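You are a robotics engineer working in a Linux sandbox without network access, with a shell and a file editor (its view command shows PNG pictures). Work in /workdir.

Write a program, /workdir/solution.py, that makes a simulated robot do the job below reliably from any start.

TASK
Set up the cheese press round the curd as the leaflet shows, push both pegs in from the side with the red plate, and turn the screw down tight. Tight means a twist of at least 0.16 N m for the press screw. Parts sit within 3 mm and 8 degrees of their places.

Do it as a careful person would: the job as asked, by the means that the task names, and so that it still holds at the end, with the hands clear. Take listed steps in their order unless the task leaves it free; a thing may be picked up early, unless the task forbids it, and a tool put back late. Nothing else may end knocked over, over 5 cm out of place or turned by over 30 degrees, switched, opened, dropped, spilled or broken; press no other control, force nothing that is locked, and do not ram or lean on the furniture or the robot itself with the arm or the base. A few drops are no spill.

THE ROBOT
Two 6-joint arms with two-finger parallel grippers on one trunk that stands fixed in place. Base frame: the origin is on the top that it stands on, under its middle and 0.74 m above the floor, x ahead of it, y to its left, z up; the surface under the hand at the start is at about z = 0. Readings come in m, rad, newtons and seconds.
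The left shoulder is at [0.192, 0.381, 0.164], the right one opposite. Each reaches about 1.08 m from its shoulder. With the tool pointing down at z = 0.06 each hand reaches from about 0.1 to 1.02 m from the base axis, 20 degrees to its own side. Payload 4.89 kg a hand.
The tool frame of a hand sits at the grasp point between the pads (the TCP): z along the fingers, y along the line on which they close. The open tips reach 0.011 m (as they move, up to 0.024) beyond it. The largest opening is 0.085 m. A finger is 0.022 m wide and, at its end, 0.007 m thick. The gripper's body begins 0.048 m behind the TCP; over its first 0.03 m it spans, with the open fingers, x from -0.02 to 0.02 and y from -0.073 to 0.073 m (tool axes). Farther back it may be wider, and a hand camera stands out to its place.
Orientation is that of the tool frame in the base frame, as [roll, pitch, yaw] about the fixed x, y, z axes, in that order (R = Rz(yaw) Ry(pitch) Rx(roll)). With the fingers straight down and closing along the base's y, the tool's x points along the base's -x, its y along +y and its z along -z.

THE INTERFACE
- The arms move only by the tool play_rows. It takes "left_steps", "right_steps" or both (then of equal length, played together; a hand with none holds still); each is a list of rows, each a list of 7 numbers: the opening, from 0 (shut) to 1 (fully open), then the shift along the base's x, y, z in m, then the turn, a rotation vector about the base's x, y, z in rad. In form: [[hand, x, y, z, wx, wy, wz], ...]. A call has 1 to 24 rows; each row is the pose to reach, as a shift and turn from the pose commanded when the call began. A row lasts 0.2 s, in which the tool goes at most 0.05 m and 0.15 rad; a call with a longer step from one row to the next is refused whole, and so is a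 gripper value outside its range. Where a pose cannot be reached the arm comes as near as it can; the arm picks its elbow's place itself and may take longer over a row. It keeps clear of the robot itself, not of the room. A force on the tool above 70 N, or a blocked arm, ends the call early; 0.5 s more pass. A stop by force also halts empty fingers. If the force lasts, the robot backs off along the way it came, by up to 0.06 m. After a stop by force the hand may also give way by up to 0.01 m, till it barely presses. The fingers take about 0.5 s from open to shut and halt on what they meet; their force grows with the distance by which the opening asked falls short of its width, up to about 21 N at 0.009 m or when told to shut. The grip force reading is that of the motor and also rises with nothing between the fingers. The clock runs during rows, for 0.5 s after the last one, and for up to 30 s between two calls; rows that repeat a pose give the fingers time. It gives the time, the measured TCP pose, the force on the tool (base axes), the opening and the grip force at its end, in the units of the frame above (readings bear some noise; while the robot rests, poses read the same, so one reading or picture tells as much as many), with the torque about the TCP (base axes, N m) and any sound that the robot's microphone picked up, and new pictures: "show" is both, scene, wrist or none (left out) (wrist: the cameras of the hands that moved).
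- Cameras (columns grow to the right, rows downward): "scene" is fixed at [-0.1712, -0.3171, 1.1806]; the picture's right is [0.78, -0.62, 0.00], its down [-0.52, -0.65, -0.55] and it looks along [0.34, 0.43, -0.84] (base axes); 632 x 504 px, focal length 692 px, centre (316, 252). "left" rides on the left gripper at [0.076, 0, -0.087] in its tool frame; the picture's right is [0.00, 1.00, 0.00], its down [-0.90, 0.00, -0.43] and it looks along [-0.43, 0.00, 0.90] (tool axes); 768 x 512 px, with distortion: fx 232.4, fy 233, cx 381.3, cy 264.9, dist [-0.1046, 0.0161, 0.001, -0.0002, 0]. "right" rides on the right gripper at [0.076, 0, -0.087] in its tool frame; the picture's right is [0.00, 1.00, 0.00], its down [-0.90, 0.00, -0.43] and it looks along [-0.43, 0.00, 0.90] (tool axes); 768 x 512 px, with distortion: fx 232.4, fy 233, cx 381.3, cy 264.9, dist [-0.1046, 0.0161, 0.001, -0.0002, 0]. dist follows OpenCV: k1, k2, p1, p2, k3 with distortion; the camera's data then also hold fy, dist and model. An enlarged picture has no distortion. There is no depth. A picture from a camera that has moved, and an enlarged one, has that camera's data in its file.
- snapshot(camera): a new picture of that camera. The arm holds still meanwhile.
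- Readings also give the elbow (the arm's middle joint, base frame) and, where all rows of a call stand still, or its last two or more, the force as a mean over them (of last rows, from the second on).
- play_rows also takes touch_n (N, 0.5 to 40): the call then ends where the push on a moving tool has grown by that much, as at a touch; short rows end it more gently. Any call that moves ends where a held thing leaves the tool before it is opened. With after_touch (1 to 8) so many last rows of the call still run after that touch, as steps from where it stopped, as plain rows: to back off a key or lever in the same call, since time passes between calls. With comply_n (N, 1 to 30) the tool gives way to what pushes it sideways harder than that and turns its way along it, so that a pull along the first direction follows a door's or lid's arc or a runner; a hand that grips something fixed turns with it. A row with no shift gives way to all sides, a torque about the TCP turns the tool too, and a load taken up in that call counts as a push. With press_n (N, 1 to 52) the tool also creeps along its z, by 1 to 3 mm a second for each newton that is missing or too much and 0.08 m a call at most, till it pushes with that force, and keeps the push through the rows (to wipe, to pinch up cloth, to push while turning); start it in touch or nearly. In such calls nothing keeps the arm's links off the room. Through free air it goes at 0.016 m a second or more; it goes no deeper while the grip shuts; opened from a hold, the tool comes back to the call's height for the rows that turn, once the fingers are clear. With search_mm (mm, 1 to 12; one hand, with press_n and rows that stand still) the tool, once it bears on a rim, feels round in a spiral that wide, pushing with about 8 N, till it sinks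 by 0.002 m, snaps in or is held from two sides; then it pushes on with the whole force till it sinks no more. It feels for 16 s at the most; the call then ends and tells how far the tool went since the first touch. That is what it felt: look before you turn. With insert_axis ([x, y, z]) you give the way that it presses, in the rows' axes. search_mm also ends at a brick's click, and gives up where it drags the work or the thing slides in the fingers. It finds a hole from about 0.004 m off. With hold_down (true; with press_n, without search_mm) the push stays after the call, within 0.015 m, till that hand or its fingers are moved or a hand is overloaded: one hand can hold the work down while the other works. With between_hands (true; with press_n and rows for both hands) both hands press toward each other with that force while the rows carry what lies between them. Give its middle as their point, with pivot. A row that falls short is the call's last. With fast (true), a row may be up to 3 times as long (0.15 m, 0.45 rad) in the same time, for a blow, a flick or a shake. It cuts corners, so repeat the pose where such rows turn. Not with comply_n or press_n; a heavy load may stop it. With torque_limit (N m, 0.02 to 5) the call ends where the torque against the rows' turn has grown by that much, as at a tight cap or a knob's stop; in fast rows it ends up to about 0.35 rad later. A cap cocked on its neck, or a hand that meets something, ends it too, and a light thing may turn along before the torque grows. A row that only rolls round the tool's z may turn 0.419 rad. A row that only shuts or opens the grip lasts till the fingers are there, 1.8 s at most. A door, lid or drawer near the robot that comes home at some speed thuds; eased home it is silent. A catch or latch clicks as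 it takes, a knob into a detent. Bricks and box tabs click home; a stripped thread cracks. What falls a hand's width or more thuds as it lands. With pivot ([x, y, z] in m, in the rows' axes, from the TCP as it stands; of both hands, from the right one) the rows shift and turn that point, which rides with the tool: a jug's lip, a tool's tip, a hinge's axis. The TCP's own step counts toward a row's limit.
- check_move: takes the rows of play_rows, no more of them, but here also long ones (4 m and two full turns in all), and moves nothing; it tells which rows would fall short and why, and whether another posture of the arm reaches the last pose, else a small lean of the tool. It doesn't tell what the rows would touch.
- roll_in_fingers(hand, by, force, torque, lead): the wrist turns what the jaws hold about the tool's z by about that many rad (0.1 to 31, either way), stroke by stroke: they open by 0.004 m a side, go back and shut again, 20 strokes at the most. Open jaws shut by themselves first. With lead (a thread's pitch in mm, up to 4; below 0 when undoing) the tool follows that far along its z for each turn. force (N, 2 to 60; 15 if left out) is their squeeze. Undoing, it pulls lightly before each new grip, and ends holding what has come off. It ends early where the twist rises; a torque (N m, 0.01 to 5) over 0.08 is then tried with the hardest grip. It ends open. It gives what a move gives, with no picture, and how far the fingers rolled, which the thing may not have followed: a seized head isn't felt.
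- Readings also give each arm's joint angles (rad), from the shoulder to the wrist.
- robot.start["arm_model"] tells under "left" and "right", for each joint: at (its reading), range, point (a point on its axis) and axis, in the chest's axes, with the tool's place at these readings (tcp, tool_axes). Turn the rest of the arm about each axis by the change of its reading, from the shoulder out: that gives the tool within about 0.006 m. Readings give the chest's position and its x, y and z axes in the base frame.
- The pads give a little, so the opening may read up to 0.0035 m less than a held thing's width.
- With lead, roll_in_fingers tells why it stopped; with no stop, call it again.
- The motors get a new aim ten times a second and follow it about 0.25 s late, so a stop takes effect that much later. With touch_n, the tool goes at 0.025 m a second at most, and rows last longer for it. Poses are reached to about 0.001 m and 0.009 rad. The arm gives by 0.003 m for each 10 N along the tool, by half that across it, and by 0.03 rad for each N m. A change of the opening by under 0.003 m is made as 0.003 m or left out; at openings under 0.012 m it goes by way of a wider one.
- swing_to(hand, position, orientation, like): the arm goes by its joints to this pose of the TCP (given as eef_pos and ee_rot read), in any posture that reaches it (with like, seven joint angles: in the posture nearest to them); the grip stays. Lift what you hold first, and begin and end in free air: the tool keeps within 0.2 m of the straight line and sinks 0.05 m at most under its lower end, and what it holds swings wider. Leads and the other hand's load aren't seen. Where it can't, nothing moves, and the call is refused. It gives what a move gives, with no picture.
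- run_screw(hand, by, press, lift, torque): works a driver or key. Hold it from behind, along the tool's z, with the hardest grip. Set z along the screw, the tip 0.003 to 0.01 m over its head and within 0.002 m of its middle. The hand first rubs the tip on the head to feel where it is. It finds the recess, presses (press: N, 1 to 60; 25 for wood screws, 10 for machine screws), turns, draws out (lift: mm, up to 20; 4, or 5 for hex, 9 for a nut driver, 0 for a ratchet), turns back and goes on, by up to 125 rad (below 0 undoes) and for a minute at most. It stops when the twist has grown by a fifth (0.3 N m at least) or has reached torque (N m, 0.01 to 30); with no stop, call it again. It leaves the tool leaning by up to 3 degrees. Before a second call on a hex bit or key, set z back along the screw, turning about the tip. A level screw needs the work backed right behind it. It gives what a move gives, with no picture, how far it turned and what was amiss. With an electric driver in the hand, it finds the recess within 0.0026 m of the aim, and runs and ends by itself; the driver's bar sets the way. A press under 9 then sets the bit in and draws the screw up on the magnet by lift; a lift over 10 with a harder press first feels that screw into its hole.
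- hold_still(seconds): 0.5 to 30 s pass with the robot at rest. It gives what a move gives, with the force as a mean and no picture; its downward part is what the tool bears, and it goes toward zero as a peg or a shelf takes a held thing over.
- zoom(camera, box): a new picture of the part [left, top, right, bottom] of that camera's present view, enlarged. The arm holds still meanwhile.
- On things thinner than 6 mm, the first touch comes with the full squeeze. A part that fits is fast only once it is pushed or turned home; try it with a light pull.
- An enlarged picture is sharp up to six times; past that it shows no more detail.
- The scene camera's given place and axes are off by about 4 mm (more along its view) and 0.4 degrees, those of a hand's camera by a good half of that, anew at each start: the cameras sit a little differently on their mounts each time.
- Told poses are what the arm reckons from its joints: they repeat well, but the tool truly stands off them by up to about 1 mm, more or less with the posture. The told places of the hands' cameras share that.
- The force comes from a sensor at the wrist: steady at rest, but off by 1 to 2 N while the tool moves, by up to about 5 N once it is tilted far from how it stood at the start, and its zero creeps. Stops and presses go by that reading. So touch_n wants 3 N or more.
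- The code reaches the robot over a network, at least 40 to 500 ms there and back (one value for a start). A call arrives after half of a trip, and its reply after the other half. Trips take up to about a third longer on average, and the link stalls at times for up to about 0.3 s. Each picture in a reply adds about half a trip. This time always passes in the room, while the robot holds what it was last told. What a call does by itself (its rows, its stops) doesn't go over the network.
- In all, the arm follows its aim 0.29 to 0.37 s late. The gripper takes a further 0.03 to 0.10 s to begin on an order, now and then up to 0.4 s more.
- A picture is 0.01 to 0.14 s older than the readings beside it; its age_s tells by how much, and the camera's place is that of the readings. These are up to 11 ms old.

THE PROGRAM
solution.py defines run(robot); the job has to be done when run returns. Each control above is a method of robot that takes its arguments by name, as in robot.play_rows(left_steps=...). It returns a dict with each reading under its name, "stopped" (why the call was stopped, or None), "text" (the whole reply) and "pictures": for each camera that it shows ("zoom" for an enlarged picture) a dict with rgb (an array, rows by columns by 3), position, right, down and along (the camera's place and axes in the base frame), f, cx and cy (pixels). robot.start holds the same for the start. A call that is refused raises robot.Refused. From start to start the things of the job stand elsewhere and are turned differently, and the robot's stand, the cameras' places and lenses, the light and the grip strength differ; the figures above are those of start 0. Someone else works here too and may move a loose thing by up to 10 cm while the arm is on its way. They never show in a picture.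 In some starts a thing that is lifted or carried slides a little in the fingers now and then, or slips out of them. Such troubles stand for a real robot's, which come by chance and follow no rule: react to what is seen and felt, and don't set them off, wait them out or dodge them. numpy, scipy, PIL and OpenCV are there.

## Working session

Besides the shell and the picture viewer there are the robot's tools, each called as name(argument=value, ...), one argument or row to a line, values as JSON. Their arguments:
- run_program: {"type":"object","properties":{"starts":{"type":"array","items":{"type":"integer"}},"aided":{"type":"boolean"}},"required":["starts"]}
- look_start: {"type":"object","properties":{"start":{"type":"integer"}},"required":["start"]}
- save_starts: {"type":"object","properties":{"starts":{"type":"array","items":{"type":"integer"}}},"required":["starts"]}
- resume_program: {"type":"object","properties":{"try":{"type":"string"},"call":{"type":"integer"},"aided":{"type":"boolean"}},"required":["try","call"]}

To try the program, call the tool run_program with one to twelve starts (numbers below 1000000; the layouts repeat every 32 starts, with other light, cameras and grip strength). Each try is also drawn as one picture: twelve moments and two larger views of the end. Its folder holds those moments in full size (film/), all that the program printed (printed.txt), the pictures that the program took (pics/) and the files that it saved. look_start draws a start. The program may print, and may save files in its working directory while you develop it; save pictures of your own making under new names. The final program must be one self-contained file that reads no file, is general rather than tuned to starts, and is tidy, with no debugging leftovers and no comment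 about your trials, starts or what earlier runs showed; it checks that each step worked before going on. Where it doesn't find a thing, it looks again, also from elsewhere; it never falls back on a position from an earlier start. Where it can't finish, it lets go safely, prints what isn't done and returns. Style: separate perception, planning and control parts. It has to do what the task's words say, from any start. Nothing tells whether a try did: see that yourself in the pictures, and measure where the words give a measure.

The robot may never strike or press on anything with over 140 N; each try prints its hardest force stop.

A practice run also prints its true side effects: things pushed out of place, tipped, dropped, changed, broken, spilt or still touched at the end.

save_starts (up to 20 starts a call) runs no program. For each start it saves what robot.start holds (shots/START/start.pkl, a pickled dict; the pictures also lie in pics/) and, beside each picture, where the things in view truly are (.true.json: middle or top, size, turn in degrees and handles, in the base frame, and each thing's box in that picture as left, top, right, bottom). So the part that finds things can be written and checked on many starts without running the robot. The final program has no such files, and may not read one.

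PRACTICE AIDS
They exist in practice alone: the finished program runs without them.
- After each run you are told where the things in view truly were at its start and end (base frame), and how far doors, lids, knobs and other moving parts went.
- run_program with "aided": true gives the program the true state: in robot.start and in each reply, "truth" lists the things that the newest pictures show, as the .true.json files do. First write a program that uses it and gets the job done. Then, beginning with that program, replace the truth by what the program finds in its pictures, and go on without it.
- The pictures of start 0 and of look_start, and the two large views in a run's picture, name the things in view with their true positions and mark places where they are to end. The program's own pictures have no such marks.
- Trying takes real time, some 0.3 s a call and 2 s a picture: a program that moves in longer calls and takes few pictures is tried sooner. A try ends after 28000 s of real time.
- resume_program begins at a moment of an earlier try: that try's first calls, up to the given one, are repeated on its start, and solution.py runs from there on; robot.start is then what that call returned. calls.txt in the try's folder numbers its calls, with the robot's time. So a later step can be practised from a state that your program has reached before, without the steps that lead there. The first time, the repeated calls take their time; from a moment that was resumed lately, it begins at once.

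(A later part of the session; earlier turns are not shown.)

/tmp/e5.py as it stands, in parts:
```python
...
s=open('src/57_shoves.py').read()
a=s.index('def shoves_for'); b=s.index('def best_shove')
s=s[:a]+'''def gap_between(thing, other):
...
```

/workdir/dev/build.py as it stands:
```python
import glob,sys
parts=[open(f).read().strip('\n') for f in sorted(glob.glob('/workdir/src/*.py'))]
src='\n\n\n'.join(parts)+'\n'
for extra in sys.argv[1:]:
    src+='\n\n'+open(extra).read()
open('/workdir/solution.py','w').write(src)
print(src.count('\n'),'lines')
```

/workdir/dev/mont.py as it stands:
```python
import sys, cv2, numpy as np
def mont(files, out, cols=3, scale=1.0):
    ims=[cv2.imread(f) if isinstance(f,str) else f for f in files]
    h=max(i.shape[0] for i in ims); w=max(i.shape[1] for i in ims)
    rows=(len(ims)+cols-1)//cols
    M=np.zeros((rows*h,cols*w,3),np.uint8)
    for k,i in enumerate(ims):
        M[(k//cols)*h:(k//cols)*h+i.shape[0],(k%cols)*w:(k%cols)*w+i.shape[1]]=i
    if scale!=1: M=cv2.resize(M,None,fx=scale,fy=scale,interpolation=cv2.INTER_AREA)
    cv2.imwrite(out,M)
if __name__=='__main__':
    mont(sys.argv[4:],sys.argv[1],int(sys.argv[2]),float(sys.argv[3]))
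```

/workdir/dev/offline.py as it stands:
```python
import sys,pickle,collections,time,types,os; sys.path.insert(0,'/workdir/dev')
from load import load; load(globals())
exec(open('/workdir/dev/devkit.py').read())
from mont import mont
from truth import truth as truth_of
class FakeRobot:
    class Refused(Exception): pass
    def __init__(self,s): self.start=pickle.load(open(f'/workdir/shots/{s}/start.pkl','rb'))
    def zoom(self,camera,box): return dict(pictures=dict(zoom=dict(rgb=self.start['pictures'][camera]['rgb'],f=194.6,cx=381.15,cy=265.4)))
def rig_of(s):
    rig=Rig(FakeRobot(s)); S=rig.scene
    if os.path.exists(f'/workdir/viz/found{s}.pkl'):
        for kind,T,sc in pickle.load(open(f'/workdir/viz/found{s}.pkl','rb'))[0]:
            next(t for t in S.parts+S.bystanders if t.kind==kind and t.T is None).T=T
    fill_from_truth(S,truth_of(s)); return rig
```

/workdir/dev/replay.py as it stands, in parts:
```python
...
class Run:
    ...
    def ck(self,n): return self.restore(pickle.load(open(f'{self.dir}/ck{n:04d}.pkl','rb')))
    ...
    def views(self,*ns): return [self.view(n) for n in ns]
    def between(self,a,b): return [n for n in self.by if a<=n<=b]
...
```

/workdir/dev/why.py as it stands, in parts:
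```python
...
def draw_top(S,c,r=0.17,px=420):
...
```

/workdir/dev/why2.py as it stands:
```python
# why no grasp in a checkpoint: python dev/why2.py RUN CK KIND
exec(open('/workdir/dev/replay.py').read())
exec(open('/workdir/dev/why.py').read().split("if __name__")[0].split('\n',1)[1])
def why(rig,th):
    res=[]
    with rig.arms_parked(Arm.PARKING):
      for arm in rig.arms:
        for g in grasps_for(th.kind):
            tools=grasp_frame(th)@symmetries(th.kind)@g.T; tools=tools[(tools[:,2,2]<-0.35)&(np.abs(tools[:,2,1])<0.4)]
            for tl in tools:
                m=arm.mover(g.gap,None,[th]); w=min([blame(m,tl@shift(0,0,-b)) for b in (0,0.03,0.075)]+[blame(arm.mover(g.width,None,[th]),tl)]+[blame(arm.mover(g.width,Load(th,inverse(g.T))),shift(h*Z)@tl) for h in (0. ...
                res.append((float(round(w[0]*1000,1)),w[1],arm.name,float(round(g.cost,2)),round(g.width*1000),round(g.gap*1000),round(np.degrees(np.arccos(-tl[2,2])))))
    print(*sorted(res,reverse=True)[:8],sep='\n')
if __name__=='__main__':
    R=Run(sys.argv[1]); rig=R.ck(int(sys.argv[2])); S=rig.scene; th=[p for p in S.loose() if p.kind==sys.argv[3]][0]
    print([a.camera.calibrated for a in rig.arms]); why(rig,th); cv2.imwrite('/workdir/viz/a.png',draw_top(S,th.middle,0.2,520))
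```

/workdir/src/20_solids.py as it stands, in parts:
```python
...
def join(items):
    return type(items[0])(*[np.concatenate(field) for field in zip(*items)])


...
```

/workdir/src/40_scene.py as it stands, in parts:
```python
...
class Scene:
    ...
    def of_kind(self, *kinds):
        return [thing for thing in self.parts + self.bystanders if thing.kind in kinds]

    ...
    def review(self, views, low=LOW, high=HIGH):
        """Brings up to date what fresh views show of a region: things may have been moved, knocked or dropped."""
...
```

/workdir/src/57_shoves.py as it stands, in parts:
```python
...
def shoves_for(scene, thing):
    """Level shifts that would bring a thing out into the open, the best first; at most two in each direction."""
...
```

```bash
cd /workdir && cat src/52_routes.py src/54_grasps.py src/56_transfers.py
```

```text
# ======================================================================================
# Planning: clearance and routes
# ======================================================================================

Load = namedtuple("Load", "thing T")

# With less room than this, a pose or route is a last resort.
SCANT = 0.003


def within_berth(free, berth):
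    """The room beside a part of the robot; all the berth counts as scant room, for the arm may well be let in there."""
    over, band = free - LEAST_BERTH + SCANT, berth - LEAST_BERTH + SCANT
    return over - np.clip(over, 0, band) * (1 - SCANT / band)


@lru_cache(None)
def load_spheres(kind):
    points = BODIES[kind].skin(7 * MM)[0]
    points = points[np.linspace(0, len(points) - 1, min(len(points), 140)).astype(int)]
    return np.column_stack([points, np.zeros(len(points)), np.full(len(points), 0.5 * MM)])


class Mover:
    """One arm with a given opening and load, checked against the scene."""

    LINK_SPHERES = (4, 12, 4, 12, 5, 4, 4)
    LINK_MARGINS = np.repeat([0.004, 0.01, 0.012, 0.012, 0.012, 0.012, 0.012], LINK_SPHERES)

    def __init__(self, scene, kinematics, gap, load=None, ignore=(), others=()):
        self.scene, self.kinematics, self.others = scene, kinematics, list(others)
        self.ignore = set(ignore) | ({load.thing} if load else set())
        self.hand = hand_spheres(round(gap / MM))
        self.robot_spheres = sum(self.LINK_SPHERES) + len(self.hand)
        if load:
            carried = load_spheres(load.thing.kind)
            self.hand = np.vstack([self.hand, np.column_stack([apply(load.T, carried[:, :3]), carried[:, 3:]])])

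    def spheres(self, q):
        """Centres (pose, sphere, 3), radii and margins of the spheres that stand for arm, hand and load."""
        centres, radii = [], []
        for (start, end, radius), n in zip(arm_capsules(self.kinematics, q), self.LINK_SPHERES):
            centres.append(start[:, None] + np.linspace(0, 1, n)[:, None] * (end - start)[:, None])
            radii += [radius] * n
        tool = self.kinematics.chain(q)["tool"]
        centres.append(np.einsum("nij,sj->nsi", tool[:, :3, :3], self.hand[:, :3]) + tool[:, None, :3, 3])
        return (np.concatenate(centres, 1), np.append(radii, self.hand[:, 3]),
                np.append(self.LINK_MARGINS, self.hand[:, 4]))

    def room(self, q, floor=1.0):
        """For rows of joint angles: the room left beyond the margins; that over the table counts `floor` times."""
        q = np.atleast_2d(q)
        room = np.full(len(q), -1.0)
        usable = ~np.isnan(q).any(1)
        if not usable.any():
            return room
        centres, radii, margins = self.spheres(q[usable])
        needed = radii + margins
        free = self.scene.distance(centres, needed + 0.03, self.ignore) - needed
        free = np.minimum(free, floor * (centres[..., 2] - needed))
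        links = np.cumsum(self.LINK_SPHERES)
        robot = np.arange(len(radii)) < self.robot_spheres

        def beside(spheres, gaps, berth):
            free[:, spheres] = np.minimum(free[:, spheres], within_berth(
                gaps - needed[spheres], np.where(robot[spheres], berth, LEAST_BERTH)))

        for capsule in self.scene.stand + self.others:
            spheres = slice(0 if capsule in self.others else links[2], None)
            beside(spheres, capsule.depth(centres[:, spheres]), capsule.berth)
        upper_arm, lower_arm = slice(0, links[1]), np.r_[links[2] + 3:links[3]:2, links[3]:links[4]]
        from_wrist, hand = slice(links[4], None), links[6] + np.flatnonzero(self.hand[:, :2].any(1))
        for outer, inner in ((from_wrist, upper_arm), (hand, lower_arm)):
            apart = np.linalg.norm(centres[:, outer, None] - centres[:, None, inner], axis=-1)
            beside(outer, (apart - radii[inner]).min(2), OWN_BERTH)
        room[usable] = free.min(1)
        return room

    def room_on(self, lines, leeway=0.0):
        """The least room on each line of tool poses; negative also where a joint would have to jump."""
        q = self.kinematics.solve(lines.reshape(-1, 4, 4)).reshape(*lines.shape[:2], 6)
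        room = np.where(np.abs(np.diff(q, axis=1, prepend=q[:, :1])).max((1, 2)) < 0.5, 1.0, -1.0)
        for steps in (q[:, :1], q[:, 1:]):
            live = room >= 0
            if live.any() and steps.shape[1]:
                found = self.room(steps[live].reshape(-1, 6), 8).reshape(live.sum(), -1)
                room[live] = np.minimum(room[live], found.min(1) + leeway)
        return room

    def route(self, start, goal, spare=(0.02, 0.009, SCANT, 0.0), thorough=True):
        """Legs (arrays of joint angles) that lead from one posture to another, low and with room to spare."""
        k = self.kinematics
        end_room = self.room([start, goal])

        def clear(legs, wanted):
            q = np.vstack(legs)
            if np.isnan(q).any():
                return False
            tool = k.chain(q)["tool"][:, :3, 3]
            limit = np.full(len(q), wanted)
            for end, room in zip((0, -1), end_room):
                away = np.linalg.norm(tool - tool[end], axis=1) + 0.1 * np.abs(q - q[end]).max(1)
                limit = np.minimum(limit, min(room, 0.004) - MM + 0.2 * np.maximum(away - 0.03, 0))
            return all((self.room(q[s]) >= limit[s]).all() for s in (slice(3, None, 6), slice(None)))

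        def raised(c, high, far=None):
            c = c.copy()
            c[2] = max(c[2], high)
            c[1] = min(c[1] if far is None else far, np.sqrt(max(0.79 ** 2 - c[2] ** 2, 0)))
            return c

        def candidates(a, b):
            heights = min(a[2], b[2]) + np.array([0.04, 0.08, 0.12, 0.16, 0.2, 0.25, 0.3, 0.36])
            for high in heights:
                yield [a, raised(a, high), raised(b, high), b]
            for high, far in itertools.product(heights[1::2], (0.35, 0.5, 0.22)):
                yield [a, raised(a, high), raised(a, high, far), raised(b, high, far), raised(b, high), b]
            rng = np.random.default_rng(0)
            for _ in range(40 * thorough):
                via = raised(a + rng.uniform(-0.2, 1.2, 6) * (b - a), rng.uniform(0.25, 0.5), rng.uniform(0.2, 0.6))
                yield [a, raised(a, a[2] + rng.uniform(0, 0.25)), via, raised(b, b[2] + rng.uniform(0, 0.25)), b]

        ends = k.to_polar(start), k.to_polar(goal)
        exits = [self.clear_above(end) for end in ends]
        for wanted in spare:
            for corners in itertools.chain([ends], candidates(*exits)):
                corners = [ends[0], *corners, ends[1]]
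                legs = [k.sweep(c, d) for c, d in zip(corners, corners[1:]) if np.abs(c - d).max() > 1e-4]
                if not legs or clear(legs, wanted):
                    return legs
        return None

    def clear_above(self, polar):
        """A polar posture itself if the hand can rise from it, or else the nearest one beside it from which it can."""
        steps = [np.zeros(6)] + [size * np.array([pan, far, 0, 0, 0, 0]) for size in (0.04, 0.08, 0.14)
                                 for pan, far in ((0, 1), (0, -1), (2, 0), (-2, 0), (1.5, 1), (-1.5, 1), (1.5, -1), (-1.5, -1))]
        least = min(self.room(self.kinematics.from_polar(polar[None]))[0], 0.004) - MM
        for step in steps:
            rise = np.array([0, 0, np.clip(0.35 - polar[2], 0, 0.16), 0, 0, 0])
            way = np.vstack([np.linspace(polar, polar + step, 6), np.linspace(polar + step, polar + step + rise, 7)])
            if self.room(self.kinematics.from_polar(way)).min() >= least:
                return polar + step
        return polar
# ======================================================================================
# Planning: grasps
# ======================================================================================

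Grasp = namedtuple("Grasp", "T width gap cost")
Grasp.__doc__ = "The tool's pose in the part's frame, the width held, the gap on the way in, and a penalty."


def pinch(tip, approach, closing, width, cost):
    """Grasps with the finger tips at a point, with more or less play; lengths in millimetres."""
    T = frame(MM * np.asarray(tip, float) - finger_reach(width * MM) * approach, approach, np.cross(closing, approach))
    gaps = {min((width + 2 * play) * MM, FULL_GAP): extra for play, extra in ((2, 1.5), (3.5, 0.5), (9, 0.0))}
    return [Grasp(T, width * MM, gap, cost + extra) for gap, extra in gaps.items()]


def leaning(lowest, depth, width, tilts, closing=Y, up=Z, offset=0.0, cost=0.0):
    """Grasps across the line along `up`, leaning from it by the given degrees; the pads stay above `lowest`.

    A positive lean brings the camera's side of the hand down."""
    across, found = np.cross(closing, up), []
    for tilt in np.radians(tilts):
        approach = np.sin(tilt) * across - np.cos(tilt) * up
        tip = (offset + depth * np.sin(tilt)) * across + (lowest + 11 * abs(np.sin(tilt))) * up
        found += pinch(tip, approach, closing, width, cost + abs(tilt))
    return found


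def through(height, depth, width, tilts, cost):
    """Grasps across a round part, at any lean from its axis, whose pads are centred on the axis at a height."""
    approaches = [np.sin(tilt) * X - np.cos(tilt) * Z for tilt in np.radians(tilts)]
    return [grasp for approach in approaches for grasp in pinch(height * Z + depth * approach, approach, Y, width, cost)]


def both_ways(grasps):
    return grasps + [grasp._replace(T=grasp.T @ turn(Z, np.pi)) for grasp in grasps]


def grasp_catalogue(kind):
    slight, wide = (0, -20, 20), (0, -20, 20, -45, 45, -65, 65)
    if kind == "dish":
        wall, spot = unit([0, 7.6, 22]), np.array([0, 52.4, 11.5])
        return both_ways([grasp for t in np.radians([0, -15, 15, -30, 30]) for grasp in pinch(
            spot + 11 * abs(np.sin(t)) * wall, np.sin(t) * X - np.cos(t) * wall, np.cross(wall, X), 4.7, abs(t))])
    if kind == "drainer":
        return (leaning(10, 4, 75.5, (0,)) + leaning(8.5, 4, 75.5, (-7, 7), cost=0.2)
                + leaning(7, 5, 75.5, (-15, 15, -30, 30), cost=0.6))
    if kind == "post":
        return [grasp for closing, tenon, shank in ((Y, 20, 30), (X, 18, 28)) for grasp in
                leaning(153, 18, tenon, slight + (-40, 40), closing)
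                + leaning(104, 9, shank, (-45, 45, -60, 60, -80, 80), closing, cost=0.3)
                + leaning(76, 9, shank, (-60, 60, -80, 80), closing, cost=0.6)]
    if kind == "beam":
        return [grasp for lowest, offset in itertools.product((4, 13), (0, -35, 35)) for grasp in
                leaning(lowest, 8, 36, slight + (-40, 40), offset=offset, cost=abs(offset) / 70 + (lowest - 4) / 20)
                ] + leaning(24.3, 0, 28, (0,), cost=3.0) + both_ways(
                    [grasp for offset in (-40, 40) for grasp in pinch([offset, 1, 11.75], -Y, Z, 23.5, 3.0)])
    if kind == "peg":
        leans_and_holds = ((0, 57, -5), (-20, 54, -6.4), (-40, 52, -5.6), (20, 57, -5), (40, 55, -5))
        heads = [grasp for tilt, offset, low in leans_and_holds for grasp in leaning(low, 5, 15.6, (tilt,), X, Y, offset)]
        heads += [g._replace(T=tipped(roll, Z) @ g.T) for roll in (-7.5, 7.5) for tilt, offset in ((0, 57), (-30, 50.5))
                  for g in leaning(-3.8, 5, 15.6, (tilt,), X, Y, offset, cost=0.8)]
        heads += leaning(-2.4, 5, 15.6, (0,), X, Y, 55, cost=2.5)
        heads += [grasp for offset in (30, 19) for grasp in leaning(-2.5, 3, 7.6, (0, -25, 25, -45, 45), X, Y, offset, cost=2.0)]
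        level = rests_of(kind)[1][:3, :3]
        ends = both_ways([g._replace(T=shift(PEG_LENGTH / 2 * Z) @ g.T) for offset in (0, -6.5, 6.5) for g in leaning(
            -5.2, 0, PEG_LENGTH / MM, (0,), level[1], level[2], offset, 3.0 + abs(offset) / 10)])
        return [g._replace(T=g.T @ turn(Z, np.pi)) for g in heads] + [g._replace(cost=g.cost + 0.8) for g in heads] + ends
    if kind == "screw":
        knobs = [grasp for tilt, cost in ((0, 0), (45, 0), (30, 0.3), (60, 0.2), (75, 0.4), (-75, 0.8))
                 for grasp in through(80, 8, 51.8, (tilt,), cost)]
        return knobs + both_ways(through(46.5, 7, 11.8, (90,), 1.0) + through(33, 5, 11.8, (90,), 1.4)
                                 + through(43, 4, 11.8, (120, 135), 1.8) + pinch([-12, 0, 79.6], X, Z, 17, 2.0))
    if kind == "curd":
        return [grasp for tilt in (0, -6, 6, -12, 12, -30) for grasp in leaning(15.5, 4, 56, (tilt,), cost=abs(tilt) / 10)
                ] + through(19, 8, 56, (-45, 45), 3.0)
    if kind == "hoop":
        return leaning(24, 12, 66.8, wide)
    if kind == "follower":
        return leaning(13, 8, 22, wide) + both_ways(through(5, 9, 58.8, (85, 100, 160), 2.5))
    return leaning(5, 8, 39.6, wide) + through(11, 5, 39.6, (-135, 135), 2.0)


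@lru_cache(None)
def grasps_for(kind):
    """The grasps in which nothing of the hand but its fingers touches the part, the plainest first."""
    def fits(grasp):
        spheres = hand_spheres(round(grasp.width / MM))
        spheres = spheres[spheres[:, 4] > 2 * MM]
        return (BODIES[kind].depth(apply(grasp.T, spheres[:, :3])) > spheres[:, 3] + 1.5 * MM).all()

    return sorted(filter(fits, grasp_catalogue(kind)), key=lambda grasp: grasp.cost)
# ======================================================================================
# Planning: which hand takes which part, and how
# ======================================================================================

STANDOFF, LIFT, HOVER = 0.075, 0.06, 0.02
STROKE = 5 * np.pi / 3

# The cost put on going on from a state that is a step forward, though no single transfer leads from it into the press.
UNPLANNED = 15.0

Transfer = namedtuple("Transfer", "cost arm thing grasp tool place parking")


def slide(poses, directions, distances):
    """For each pose, the poses shifted along its direction by the distances."""
    moved = np.repeat(poses[:, None], len(distances), 1)
    moved[..., :3, 3] += np.asarray(distances)[:, None] * np.reshape(directions, (-1, 1, 3))
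    return moved


def best_tool(arm, tools, checks, leeway=0.0, costs=0.0):
    """The cost and index of the best of the tool poses; each check is a mover and the lines it must pass."""
    room = np.where(tools[:, 2, 2] < 0.1, 1.0, -1.0)
    for mover, lines, credit in checks:
        live = room >= 0
        if live.any():
            found = mover.room_on(lines[live], leeway)
            room[live] = np.minimum(room[live], np.where(found < 0, found, found + credit))
    q = arm.kinematics.solve(tools)
    strain = (0.03 * np.abs(q[:, 5]) + 2 * np.maximum(np.abs(q[:, 5]) - 2.6, 0) + np.maximum(0.7 - q[:, 2], 0)
              + 0.5 * np.minimum(np.abs(q[:, 5] - arm.joints[5]), 0.3))
    crowding = 1.5 * (1 - np.clip(room / 0.012, 0, 1)) ** 2 + (1.5 + len(arm.missed)) * np.maximum(1 - room / SCANT, 0)
    strain += sum(2.5 * (np.linalg.norm((tools - missed) * [0.1, 0.1, 0.1, 1], axis=(1, 2)) < 0.015) for missed in arm.missed)
    cost = np.where(room < 0, np.inf, costs + crowding + strain + 0.8 * (1 + tools[:, 2, 2]) + 0.5 * np.abs(tools[:, 2, 1]))
    return cost.min(), int(np.argmin(cost))


def grasp_frame(thing):
    """A thing's pose, less the roll of a round thing that lies on its side."""
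    T = thing.T
    return frame(T[:3, 3], T[:3, 2], Z) if thing.kind not in FOLDS and abs(T[2, 2]) < 0.9 else T


def best_pick(arm, thing, grasp):
    """The cost of the best way for an arm to take a thing with a grasp, and the tool's pose for it."""
    tools = grasp_frame(thing) @ symmetries(thing.kind) @ grasp.T
    tools = tools[(tools[:, 2, 2] < -0.35) & (np.abs(tools[:, 2, 1]) < 0.4)]
    if not len(tools):
        return np.inf, None
    cost, best = best_tool(arm, tools, [
        (arm.mover(grasp.gap, None, [thing]), slide(tools, -tools[:, :3, 2], np.linspace(0, STANDOFF, 7)), 0),
        (arm.mover(grasp.width, None, [thing]), tools[:, None], 0),
        (arm.mover(grasp.width, Load(thing, inverse(grasp.T))), slide(tools, Z, np.linspace(LIFT, 0.025, 4)), 0.004)])
    return cost, tools[best]


def released_gap(kind, width):
    return min(width + 2 * FITS[kind].play * MM, FULL_GAP)


def best_place(arm, load, width, place):
    """The cost of the best way to bring a load to its place, and the place with the part turned to suit.

    A load that is already in the hand never sits quite as planned, and so gets some leeway."""
    turns = symmetries(load.thing.kind)
    tools = place.T @ turns @ inverse(load.T)
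    opened = arm.mover(released_gap(load.thing.kind, width), None, [load.thing])
    cost, best = best_tool(arm, tools, [
        (opened, slide(tools, -tools[:, :3, 2], np.linspace(0, STANDOFF, 6)), 0),
        (arm.mover(width, None, [load.thing]), slide(tools, -place.way, np.linspace(0, place.entry, 5)), 0),
        (arm.mover(width, load), slide(tools, -place.way, [place.entry + HOVER]), 0.004)], 2.5 * MM * (load is arm.load))
    return cost, place._replace(T=place.T @ turns[best])


def plan_transfer(arms, things, places, failed=()):
    """The best way of taking one of the things to one of the places, or None; `failed` ones cost more."""
    best = None
    for grasp in grasps_for(things[0].kind):
        if best and grasp.cost > best.cost - 0.6:
            break
        for arm, thing in itertools.product(arms, things):
            cost, tool = best_pick(arm, thing, grasp)
            cost += grasp.cost + sum(0.4 + 0.8 * (t.grasp.T is grasp.T) + 0.8 * np.allclose(t.parking, arm.other.planned_parking)
                                     for t in failed if t.arm is arm and t.thing is thing)
            for place in places:
                if cost < (best.cost if best else np.inf):
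                    far = distance(tool, place.T) + np.linalg.norm(place.T[:2, 3] - arm.kinematics.base[:2])
                    total = cost + 0.3 * far + best_place(arm, Load(thing, inverse(grasp.T)), grasp.width, place)[0]
                    if total < (best.cost if best else np.inf):
                        best = Transfer(total, arm, thing, grasp, tool, place, arm.other.planned_parking)
    return best


@contextmanager
def imagined(thing, T):
    """Within this, a thing is taken to be somewhere else, or nowhere."""
    true, thing.T = thing.T, T
    try:
        yield
    finally:
        thing.T = true


def uprightness(thing):
    return abs(thing.T[2, 2]) if thing.kind in REVERSIBLE else thing.T[2, 2]


def can_pick(arms, thing):
    return any(np.isfinite(best_pick(arm, thing, grasp)[0]) for grasp in grasps_for(thing.kind) for arm in arms)


def plan_staging(arms, scene, thing, sequel, failed):
    """A transfer of a thing to a spot on the table, or None. Its cost includes `sequel()`, that of going on from there."""
    if can_pick(arms, thing):
        for spot in table_places(scene, thing, (thing.middle + scene.base.middle) / 2):
            transfer = plan_transfer(arms, [thing], [spot], failed)
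            if transfer:
                with imagined(thing, spot.T):
                    cost = transfer.cost + sequel()
                if np.isfinite(cost):
                    return transfer._replace(cost=cost)
    return None


def plan_step(rig, kind, failed):
    """The next transfer towards fitting a part of this kind: into the press, to a handier spot, or of what is in its way."""
    scene, arms = rig.scene, rig.ready_arms
    loose = scene.loose()
    things, places = [part for part in loose if part.kind == kind], open_places(scene, kind)

    def direct():
        return plan_transfer(arms, things, places, failed)

    def direct_cost():
        transfer = direct()
        return transfer.cost if transfer else np.inf

    def staged():
        def restaged(thing):
            def outlook():
                return min(direct_cost(), UNPLANNED if uprightness(thing) > righted else np.inf)

            righted = uprightness(thing) + 0.25
            return plan_staging(arms, scene, thing, outlook, failed)

        return next(filter(None, map(restaged, things)), None)

    def cleared():
        def outlook():
            return min(direct_cost(), UNPLANNED) if any(can_pick(arms, thing) for thing in things) else np.inf

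        def gap_to(blocker):
            return min(np.linalg.norm(blocker.middle - thing.middle) for thing in things + [scene.base])

        as_it_is = outlook()
        for blocker in sorted((part for part in loose if part not in things), key=gap_to)[:5]:
            with imagined(blocker, None):
                blocks = outlook() < as_it_is - 2
            transfer = blocks and plan_staging(arms, scene, blocker, outlook, failed)
            if transfer:
                return transfer
        return None

    options = []
    for extra, least, plan in ((0.0, 1.0, direct), (1.5, 3.0, staged), (2.5, 5.0, cleared)):
        for further, pans in ((0.0, Arm.PARKING), (2.5, Arm.PARKING_FAR_OUT)):
            if things and all(cost > extra + further + least for cost, _ in options):
                with rig.arms_parked(pans):
                    transfer = plan()
                options += [(transfer.cost + extra + further, transfer)] if transfer else []
    return min(options, key=lambda option: option[0])[1] if options else None


def best_hand(rig, plan):
    """The arm for which `plan(arm)`, a cost and a tool pose, comes out best, with that pose and the other arm's parking."""
    for pans in (Arm.PARKING, Arm.PARKING_FAR_OUT):
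        with rig.arms_parked(pans):
            options = [(*plan(arm), arm, arm.other.planned_parking) for arm in rig.ready_arms]
        cost, tool, arm, parking = min(options, key=lambda option: option[0] + 0.5 * distance(option[1], option[2].tool))
        if np.isfinite(cost):
            return arm, tool, parking
    return None


def best_push(arm, peg, way):
    """The cost of the best pose in which the shut finger tips meet the head of a peg that is home, and that pose."""
    head = apply(place_of(arm.rig.scene, "peg", peg.side).T, PEG_LENGTH * Z) - 2 * MM * Z
    tools = []
    for tilt, side in itertools.product(np.radians([15, 35, 0, 55]), (1, -1)):
        R = frame((0, 0, 0), np.sin(tilt) * way - np.cos(tilt) * Z, -side * way)
        tools.append(shift(head - apply(R, [-side * 0.011, 0, finger_reach(0)])) @ R)
    tools, mover = np.array(tools), arm.mover(0, None, [peg])
    behind = shift(-(FITS["peg"].slack + 6) * MM * way) @ tools
    cost, best = best_tool(arm, tools, [(mover, slide(tools, -way, np.linspace(0, 0.03, 4)), 0),
                                        (mover, slide(behind, -tools[:, :3, 2], np.linspace(0, STANDOFF, 5)), 0)])
    return cost, tools[best]


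def knob_pose(screw, orientation):
    """The tool's pose, turned as given, in which the pads lie beside the screw's knob."""
    return pose(orientation[:3, :3], apply(screw.T, (SCREW_KNOB + 0.009) * Z))


def best_knob_grip(arm, screw, gap):
    """The cost of turning the screw's knob from above with this arm, and the tool's pose at the start of a stroke."""
    tools = knob_pose(screw, TOOL_DOWN) @ symmetries("screw")
    roll = np.nan_to_num(arm.kinematics.solve(tools)[:, 5] * arm.kinematics.mirror[1], nan=np.pi)
    room = arm.mover(gap, None, [screw]).room_on(slide(tools, Z, np.linspace(-0.01, STANDOFF, 6)))
    free = np.sum((room >= 0) & (np.abs(roll) < STROKE / 2 + 0.14)) > 20
    return 0.0 if free else np.inf, tools[np.argmin(np.abs(roll + STROKE / 2))]
```

```bash
cd /workdir && timeout 500 python dev/why2.py 063_start14 546 screw; grep -n "trouble\|giving\|not done" runs/063_start14/printed.txt | tail -20
```

```text
1:trouble: the post had to be pushed out of a corner
2:trouble: the post had to be pushed out of a corner
3:trouble: no way was found to take the screw where it lay
4:trouble: no way was found to take the screw where it lay
5:trouble: no way was found to take the screw where it lay
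6:trouble: no way was found to take the screw where it lay
7:trouble: no way was found to take the screw where it lay
8:trouble: no way was found to take the screw where it lay
9:trouble: no way was found to take the screw where it lay
10:trouble: no way was found to take the screw where it lay
11:trouble: no way was found to take the screw where it lay
12:trouble: no way was found to take the screw where it lay
13:trouble: no way was found to take the screw where it lay
14:giving up: no way was found to take the screw where it lay
15:not done: the screw is not fitted; the screw is not tightTraceback (most recent call last):
  File "/workdir/dev/why2.py", line 15, in <module>
    R=Run(sys.argv[1]); rig=R.ck(int(sys.argv[2])); S=rig.scene; th=[p for p in S.loose() if p.kind==sys.argv[3]][0]
                                                                    ~~~~~~~~~~~~~~~~~~~~~~~~~~~~~~~~~~~~~~~~~~~~~^^^
IndexError: list index out of range
```

```bash
cd /workdir && ls runs/063_start14/ck* | tail -22 | tr '\n' ' '; python - <<'E'
exec(open('/workdir/dev/replay.py').read())
import glob
R=Run('063_start14')
for f in sorted(glob.glob('runs/063_start14/ck*.pkl'))[-16:]:
    n=int(f[-8:-4]); rig=R.ck(n); s=rig.scene.of_kind('screw')[0]
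    print(n, None if s.T is None else (np.round(s.middle,3), np.round(s.T[:3,2],2)), s.held, s.fitted)
E
```

```text
runs/063_start14/ck0270.pkl runs/063_start14/ck0308.pkl runs/063_start14/ck0319.pkl runs/063_start14/ck0343.pkl runs/063_start14/ck0384.pkl runs/063_start14/ck0412.pkl runs/063_start14/ck0440.pkl runs/063_start14/ck0456.pkl runs/063_start14/ck0500.pkl runs/063_start14/ck0509.pkl runs/063_start14/ck0517.pkl runs/063_start14/ck0535.pkl runs/063_start14/ck0546.pkl runs/063_start14/ck0552.pkl runs/063_start14/ck0558.pkl runs/063_start14/ck0564.pkl runs/063_start14/ck0570.pkl runs/063_start14/ck0576.pkl runs/063_start14/ck0582.pkl runs/063_start14/ck0588.pkl runs/063_start14/ck0594.pkl runs/063_start14/ck0600.pkl 440 (array([ 0.294, -0.037,  0.016]), array([-0.96, -0.13,  0.24])) False False
456 (array([ 0.294, -0.037,  0.016]), array([-0.96, -0.13,  0.24])) False False
500 (array([ 0.294, -0.037,  0.016]), array([-0.96, -0.13,  0.24])) False False
509 (array([ 0.294, -0.037,  0.016]), array([-0.96, -0.13,  0.24])) False False
517 (array([ 0.294, -0.037,  0.016]), array([-0.96, -0.13,  0.24])) False False
535 None False False
546 None False False
552 None False False
558 None False False
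564 None False False
570 None False False
576 None False False
582 None False False
588 None False False
594 None False False
600 None False False
```

```bash
cd /workdir && cat > /tmp/p14.py <<'E'
exec(open('/workdir/dev/why2.py').read().split("if __name__=='__main__':\n    R=Run(sys.argv[1])")[0])
R=Run('063_start14'); rig=R.ck(546); S=rig.scene
ns=R.between(546,552); views=R.views(*ns)
spot=np.array([0.125,0.322,0.02])
S.review(views, np.maximum(spot - [0.3, 0.3, 1], S.LOW), np.minimum(spot + [0.3, 0.3, 1], S.HIGH))
th=S.of_kind('screw')[0]; print(th.middle, th.T[:3,2], [a.camera.calibrated for a in rig.arms], [a.name for a in rig.ready_arms])
os.system('python dev/mont.py /tmp/m.png 2 0.8 '+' '.join(R.by[n]['pic'] for n in ns))
why(rig,th); cv2.imwrite('/workdir/viz/a.png',draw_top(S,th.middle,0.25,520))
import pickle; pickle.dump(th.T,open('/tmp/s14T.pkl','wb'))
print(S.stand)
print(len(shoves_for(S,th)))
E
timeout 500 python /tmp/p14.py; sed -n 1,105p src/22_robot_shapes.py
```

```text
[0.12522812 0.3220279  0.01322606] [ 0.72333899 -0.63851035  0.26284072] [True, True] ['left', 'right']
(-2.2, 'robot/clutter', 'left', 1.5, 52, 56, 32)
(-2.2, 'robot/clutter', 'left', 0.5, 52, 59, 32)
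(-2.2, 'robot/clutter', 'left', 0.0, 52, 70, 32)
(-2.3, 'robot/clutter', 'left', 1.5, 52, 56, 32)
(-2.3, 'robot/clutter', 'left', 1.5, 52, 56, 30)
(-2.3, 'robot/clutter', 'left', 0.5, 52, 59, 32)
(-2.3, 'robot/clutter', 'left', 0.5, 52, 59, 30)
(-2.3, 'robot/clutter', 'left', 0.0, 52, 70, 32)
[<__main__.Capsule object at 0x7faad35d6510>, <__main__.Capsule object at 0x7faad347c7d0>, <__main__.Capsule object at 0x7faad347c910>, <__main__.Capsule object at 0x7faad3470d60>, <__main__.Capsule object at 0x7faad3470c30>, <__main__.Capsule object at 0x7faad39731d0>, <__main__.Capsule object at 0x7faad39a7680>, <__main__.Capsule object at 0x7faad39a7790>, <__main__.Capsule object at 0x7faad39b7a50>]
53
# ======================================================================================
# The robot's own shape
# ======================================================================================

FULL_GAP, PAD_GIVE = 0.0853, 1.3 * MM
CAMERA_MOUNT = frame((0.0756, 0, -0.087), (-0.4307, 0, 0.9025), Y)
TOOL_DOWN = frame((0, 0, 0), -Z, -X)

# The robot may stop an arm that comes nearer than this to its own shoulder and column, a column's foot, or the other arm.
OWN_BERTH, FOOT_BERTH, OTHER_BERTH, LEAST_BERTH = 0.028, 0.042, 0.034, 0.005


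def finger_reach(gap):
    """How far the finger tips stand beyond the tool's origin at an opening."""
    return 0.011 - 0.044 + np.sqrt(0.0575 ** 2 - (0.037 - (FULL_GAP - gap) / 2) ** 2)


def bar(a, b, width, thickness):
    """A link of the gripper, between two points (y, z) of the tool frame."""
    a, b = np.array([0, *a]), np.array([0, *b])
    half = np.array([width, thickness, thickness]) / 2
    return Block(-half, half + np.linalg.norm(b - a) * Z, radius=0.45 * thickness, place=frame(a, b - a, X))


def finger_pads(gap):
    y, tip = gap / 2, finger_reach(gap)
    return [Block((-0.011, y, tip - 0.038), (0.011, y + 0.0073, tip), place=turn(Z, a)) for a in (0, np.pi)]


@lru_cache(None)
def gripper_body(gap_mm):
    """The gripper in the tool frame, for an opening in whole millimetres."""
    gap = gap_mm * MM
    y, tip, shut = gap / 2, finger_reach(gap), 1 - gap / FULL_GAP
    solids = finger_pads(gap)
    elbow = (0.063 - 0.012 * shut ** 1.5, -0.088 + 0.024 * shut)
    for a in (0, np.pi):
        solids.append(Block((-0.008, y + 0.007, tip - 0.045), (0.008, y + 0.0138, tip - 0.0065), place=turn(Z, a)))
    for s in (-1, 1):
        inner, outer = (s * (y + 0.0075), tip - 0.043), (s * (y + 0.026), tip - 0.051)
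        solids += [bar(inner, (s * 0.013, -0.078), 0.036, 0.012), bar(inner, outer, 0.026, 0.012),
                   bar(outer, (s * elbow[0], elbow[1]), 0.027, 0.013)]
    solids += [Block((-0.017, -0.022, -0.075), (0.017, 0.022, -0.049)),
               Block((-0.02, -0.05, -0.095), (0.02, 0.05, -0.066), radius=0.012)]
    return Body(solids)


def spheres_in(block):
    """Spheres (x, y, z, radius) that fill a block."""
    radius = block.half.min()
    ticks = [np.linspace(lo + radius, hi - radius, int(np.ceil((hi - lo - 2 * radius) / (1.9 * radius) - 0.01)) + 1)
             for lo, hi in zip(block.low, block.high)]
    centres = apply(block.place, list(itertools.product(*ticks)))
    return np.column_stack([centres, np.full(len(centres), radius)])


@lru_cache(None)
def hand_spheres(gap_mm):
    """Rows of (x, y, z, radius, margin) that stand for the gripper and its camera."""
    solids = gripper_body(gap_mm).solids
    corners = np.vstack([pad.corners() for pad in solids[:2]])
    groups = [(np.column_stack([corners, np.zeros(len(corners))]), MM),
              (np.vstack([spheres_in(s) for s in solids[:4]]), 1.2 * MM),
              (np.vstack([spheres_in(s) for s in solids[4:]]), 3 * MM),
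              (np.array([[0, 0, -0.105, 0.04], [0, 0, -0.135, 0.043], [-0.042, 0, -0.105, 0.022],
                         [0.05, 0, -0.11, 0.02], [0.082, -0.01, -0.099, 0.024], [0.082, 0.01, -0.099, 0.024]]), 8 * MM)]
    return np.vstack([np.column_stack([rows, np.full(len(rows), margin)]) for rows, margin in groups])


def arm_capsules(kinematics, q):
    """The arm's links as (start, end, radius), from the shoulder to the wrist, for rows of joint angles."""
    c = kinematics.chain(q)
    side, link, elbow, wrist, knuckle = (c[k] for k in ("side", "link", "elbow", "wrist", "knuckle"))
    base, tool_z = kinematics.base + 0 * side, c["tool"][:, :3, 2]
    offset = kinematics.shoulder_offset * side
    return [(base + 0.05 * side, base + 0.158 * side, 0.062), (base + offset, elbow + offset, 0.052),
            (elbow + 0.02 * side, elbow + 0.155 * side, 0.06), (elbow, wrist, 0.042),
            (wrist - 0.015 * side, wrist + 0.11 * side, 0.042), (knuckle - 0.11 * link, knuckle, 0.042),
            (knuckle - 0.02 * tool_z, knuckle + 0.085 * tool_z, 0.042)]


def stand_capsules(bases):
    """What of the robot never moves: the arms' columns and the camera pole between them."""
    found = [((0, 0, 0), (0, 0, 0.03), 0.05), ((-0.08, 0, 0.075), (0.025, 0, 0.075), 0.035),
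             ((-0.01, 0, 0.08), (-0.2, 0, 0.9), 0.025)]
    for base in bases:
        foot = base * [1, 1, 0]
        found += [(foot, foot + 0.016 * Z, 0.078), (foot + 0.054 * Z, foot + 0.056 * Z, 0.062, FOOT_BERTH),
                  (foot + 0.062 * Z, base + 0.015 * Z, 0.062, OWN_BERTH)]
    return [Capsule(*c) for c in found]


class Capsule:
    """A round-ended rod in the base frame; it screens and collides like a body, and arms give it a berth."""

    def __init__(self, start, end, thickness, berth=LEAST_BERTH):
        self.start, self.span = np.ravel(start).astype(float), np.ravel(end) - np.ravel(start)
        self.thickness, self.berth = thickness, berth
        self.middle = self.start + self.span / 2
        self.radius = np.linalg.norm(self.span) / 2 + thickness

    def depth(self, points, within=None):
        p = points - self.start
        p = p - np.clip(p @ self.span / (self.span @ self.span), 0, 1)[..., None] * self.span
        return np.sqrt(np.einsum("...i,...i", p, p)) - self.thickness
```

```bash
cd /workdir && python dev/build.py && python /tmp/lint.py; grep -n -i -E "truth|pickle|open\(|imwrite|debug|TODO|trial|start [0-9]|run [0-9]|earlier run|print\(" solution.py; cp solution.py /tmp/final_v3.py; rm -rf /tmp/src_v3; cp -r src /tmp/src_v3; sed -n 1,14p solution.py; df -h /workdir /tmp | cat
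```

```text
3266 lines
unused arg limbs eye
unused arg limbs spacing
unused arg depth within
max len 130 0 75
1343:    def footprint(self, thing):
1351:        covered = np.any([heights < 0] + [self.footprint(thing) for thing in explained], 0)
1500:            mapped = [thing for thing in self.known() if np.mean(self.heights[self.footprint(thing)] > 0) > 0.5]
3129:        todo = [f"the {part.kind} is not fitted" for part in self.scene.parts[1:] if not part.fitted]
3130:        todo += ["a peg is not pushed home" for _ in self.loose_pegs(2.2 * MM)]
3131:        return todo if self.tight else todo + ["the screw is not tight"]
3156:        print(f"trouble: {trouble}")
3264:        print(f"giving up: {reason}")
3266:    print("not done: " + "; ".join(job.remaining()) if job.remaining() else "the press is set up, pegged and tight")
"""Assemble the cheese press round the curd, peg the beam and turn the screw down tight."""

import itertools
from collections import Counter, namedtuple
from contextlib import contextmanager, suppress
from functools import cached_property, lru_cache

import cv2
import numpy as np
from scipy import ndimage
from scipy.spatial import cKDTree
from scipy.spatial.transform import Rotation


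Filesystem      Size  Used Avail Use% Mounted on
/dev/vda        252G   17G   65G  21% /
/dev/vda        252G   17G   65G  21% /
```

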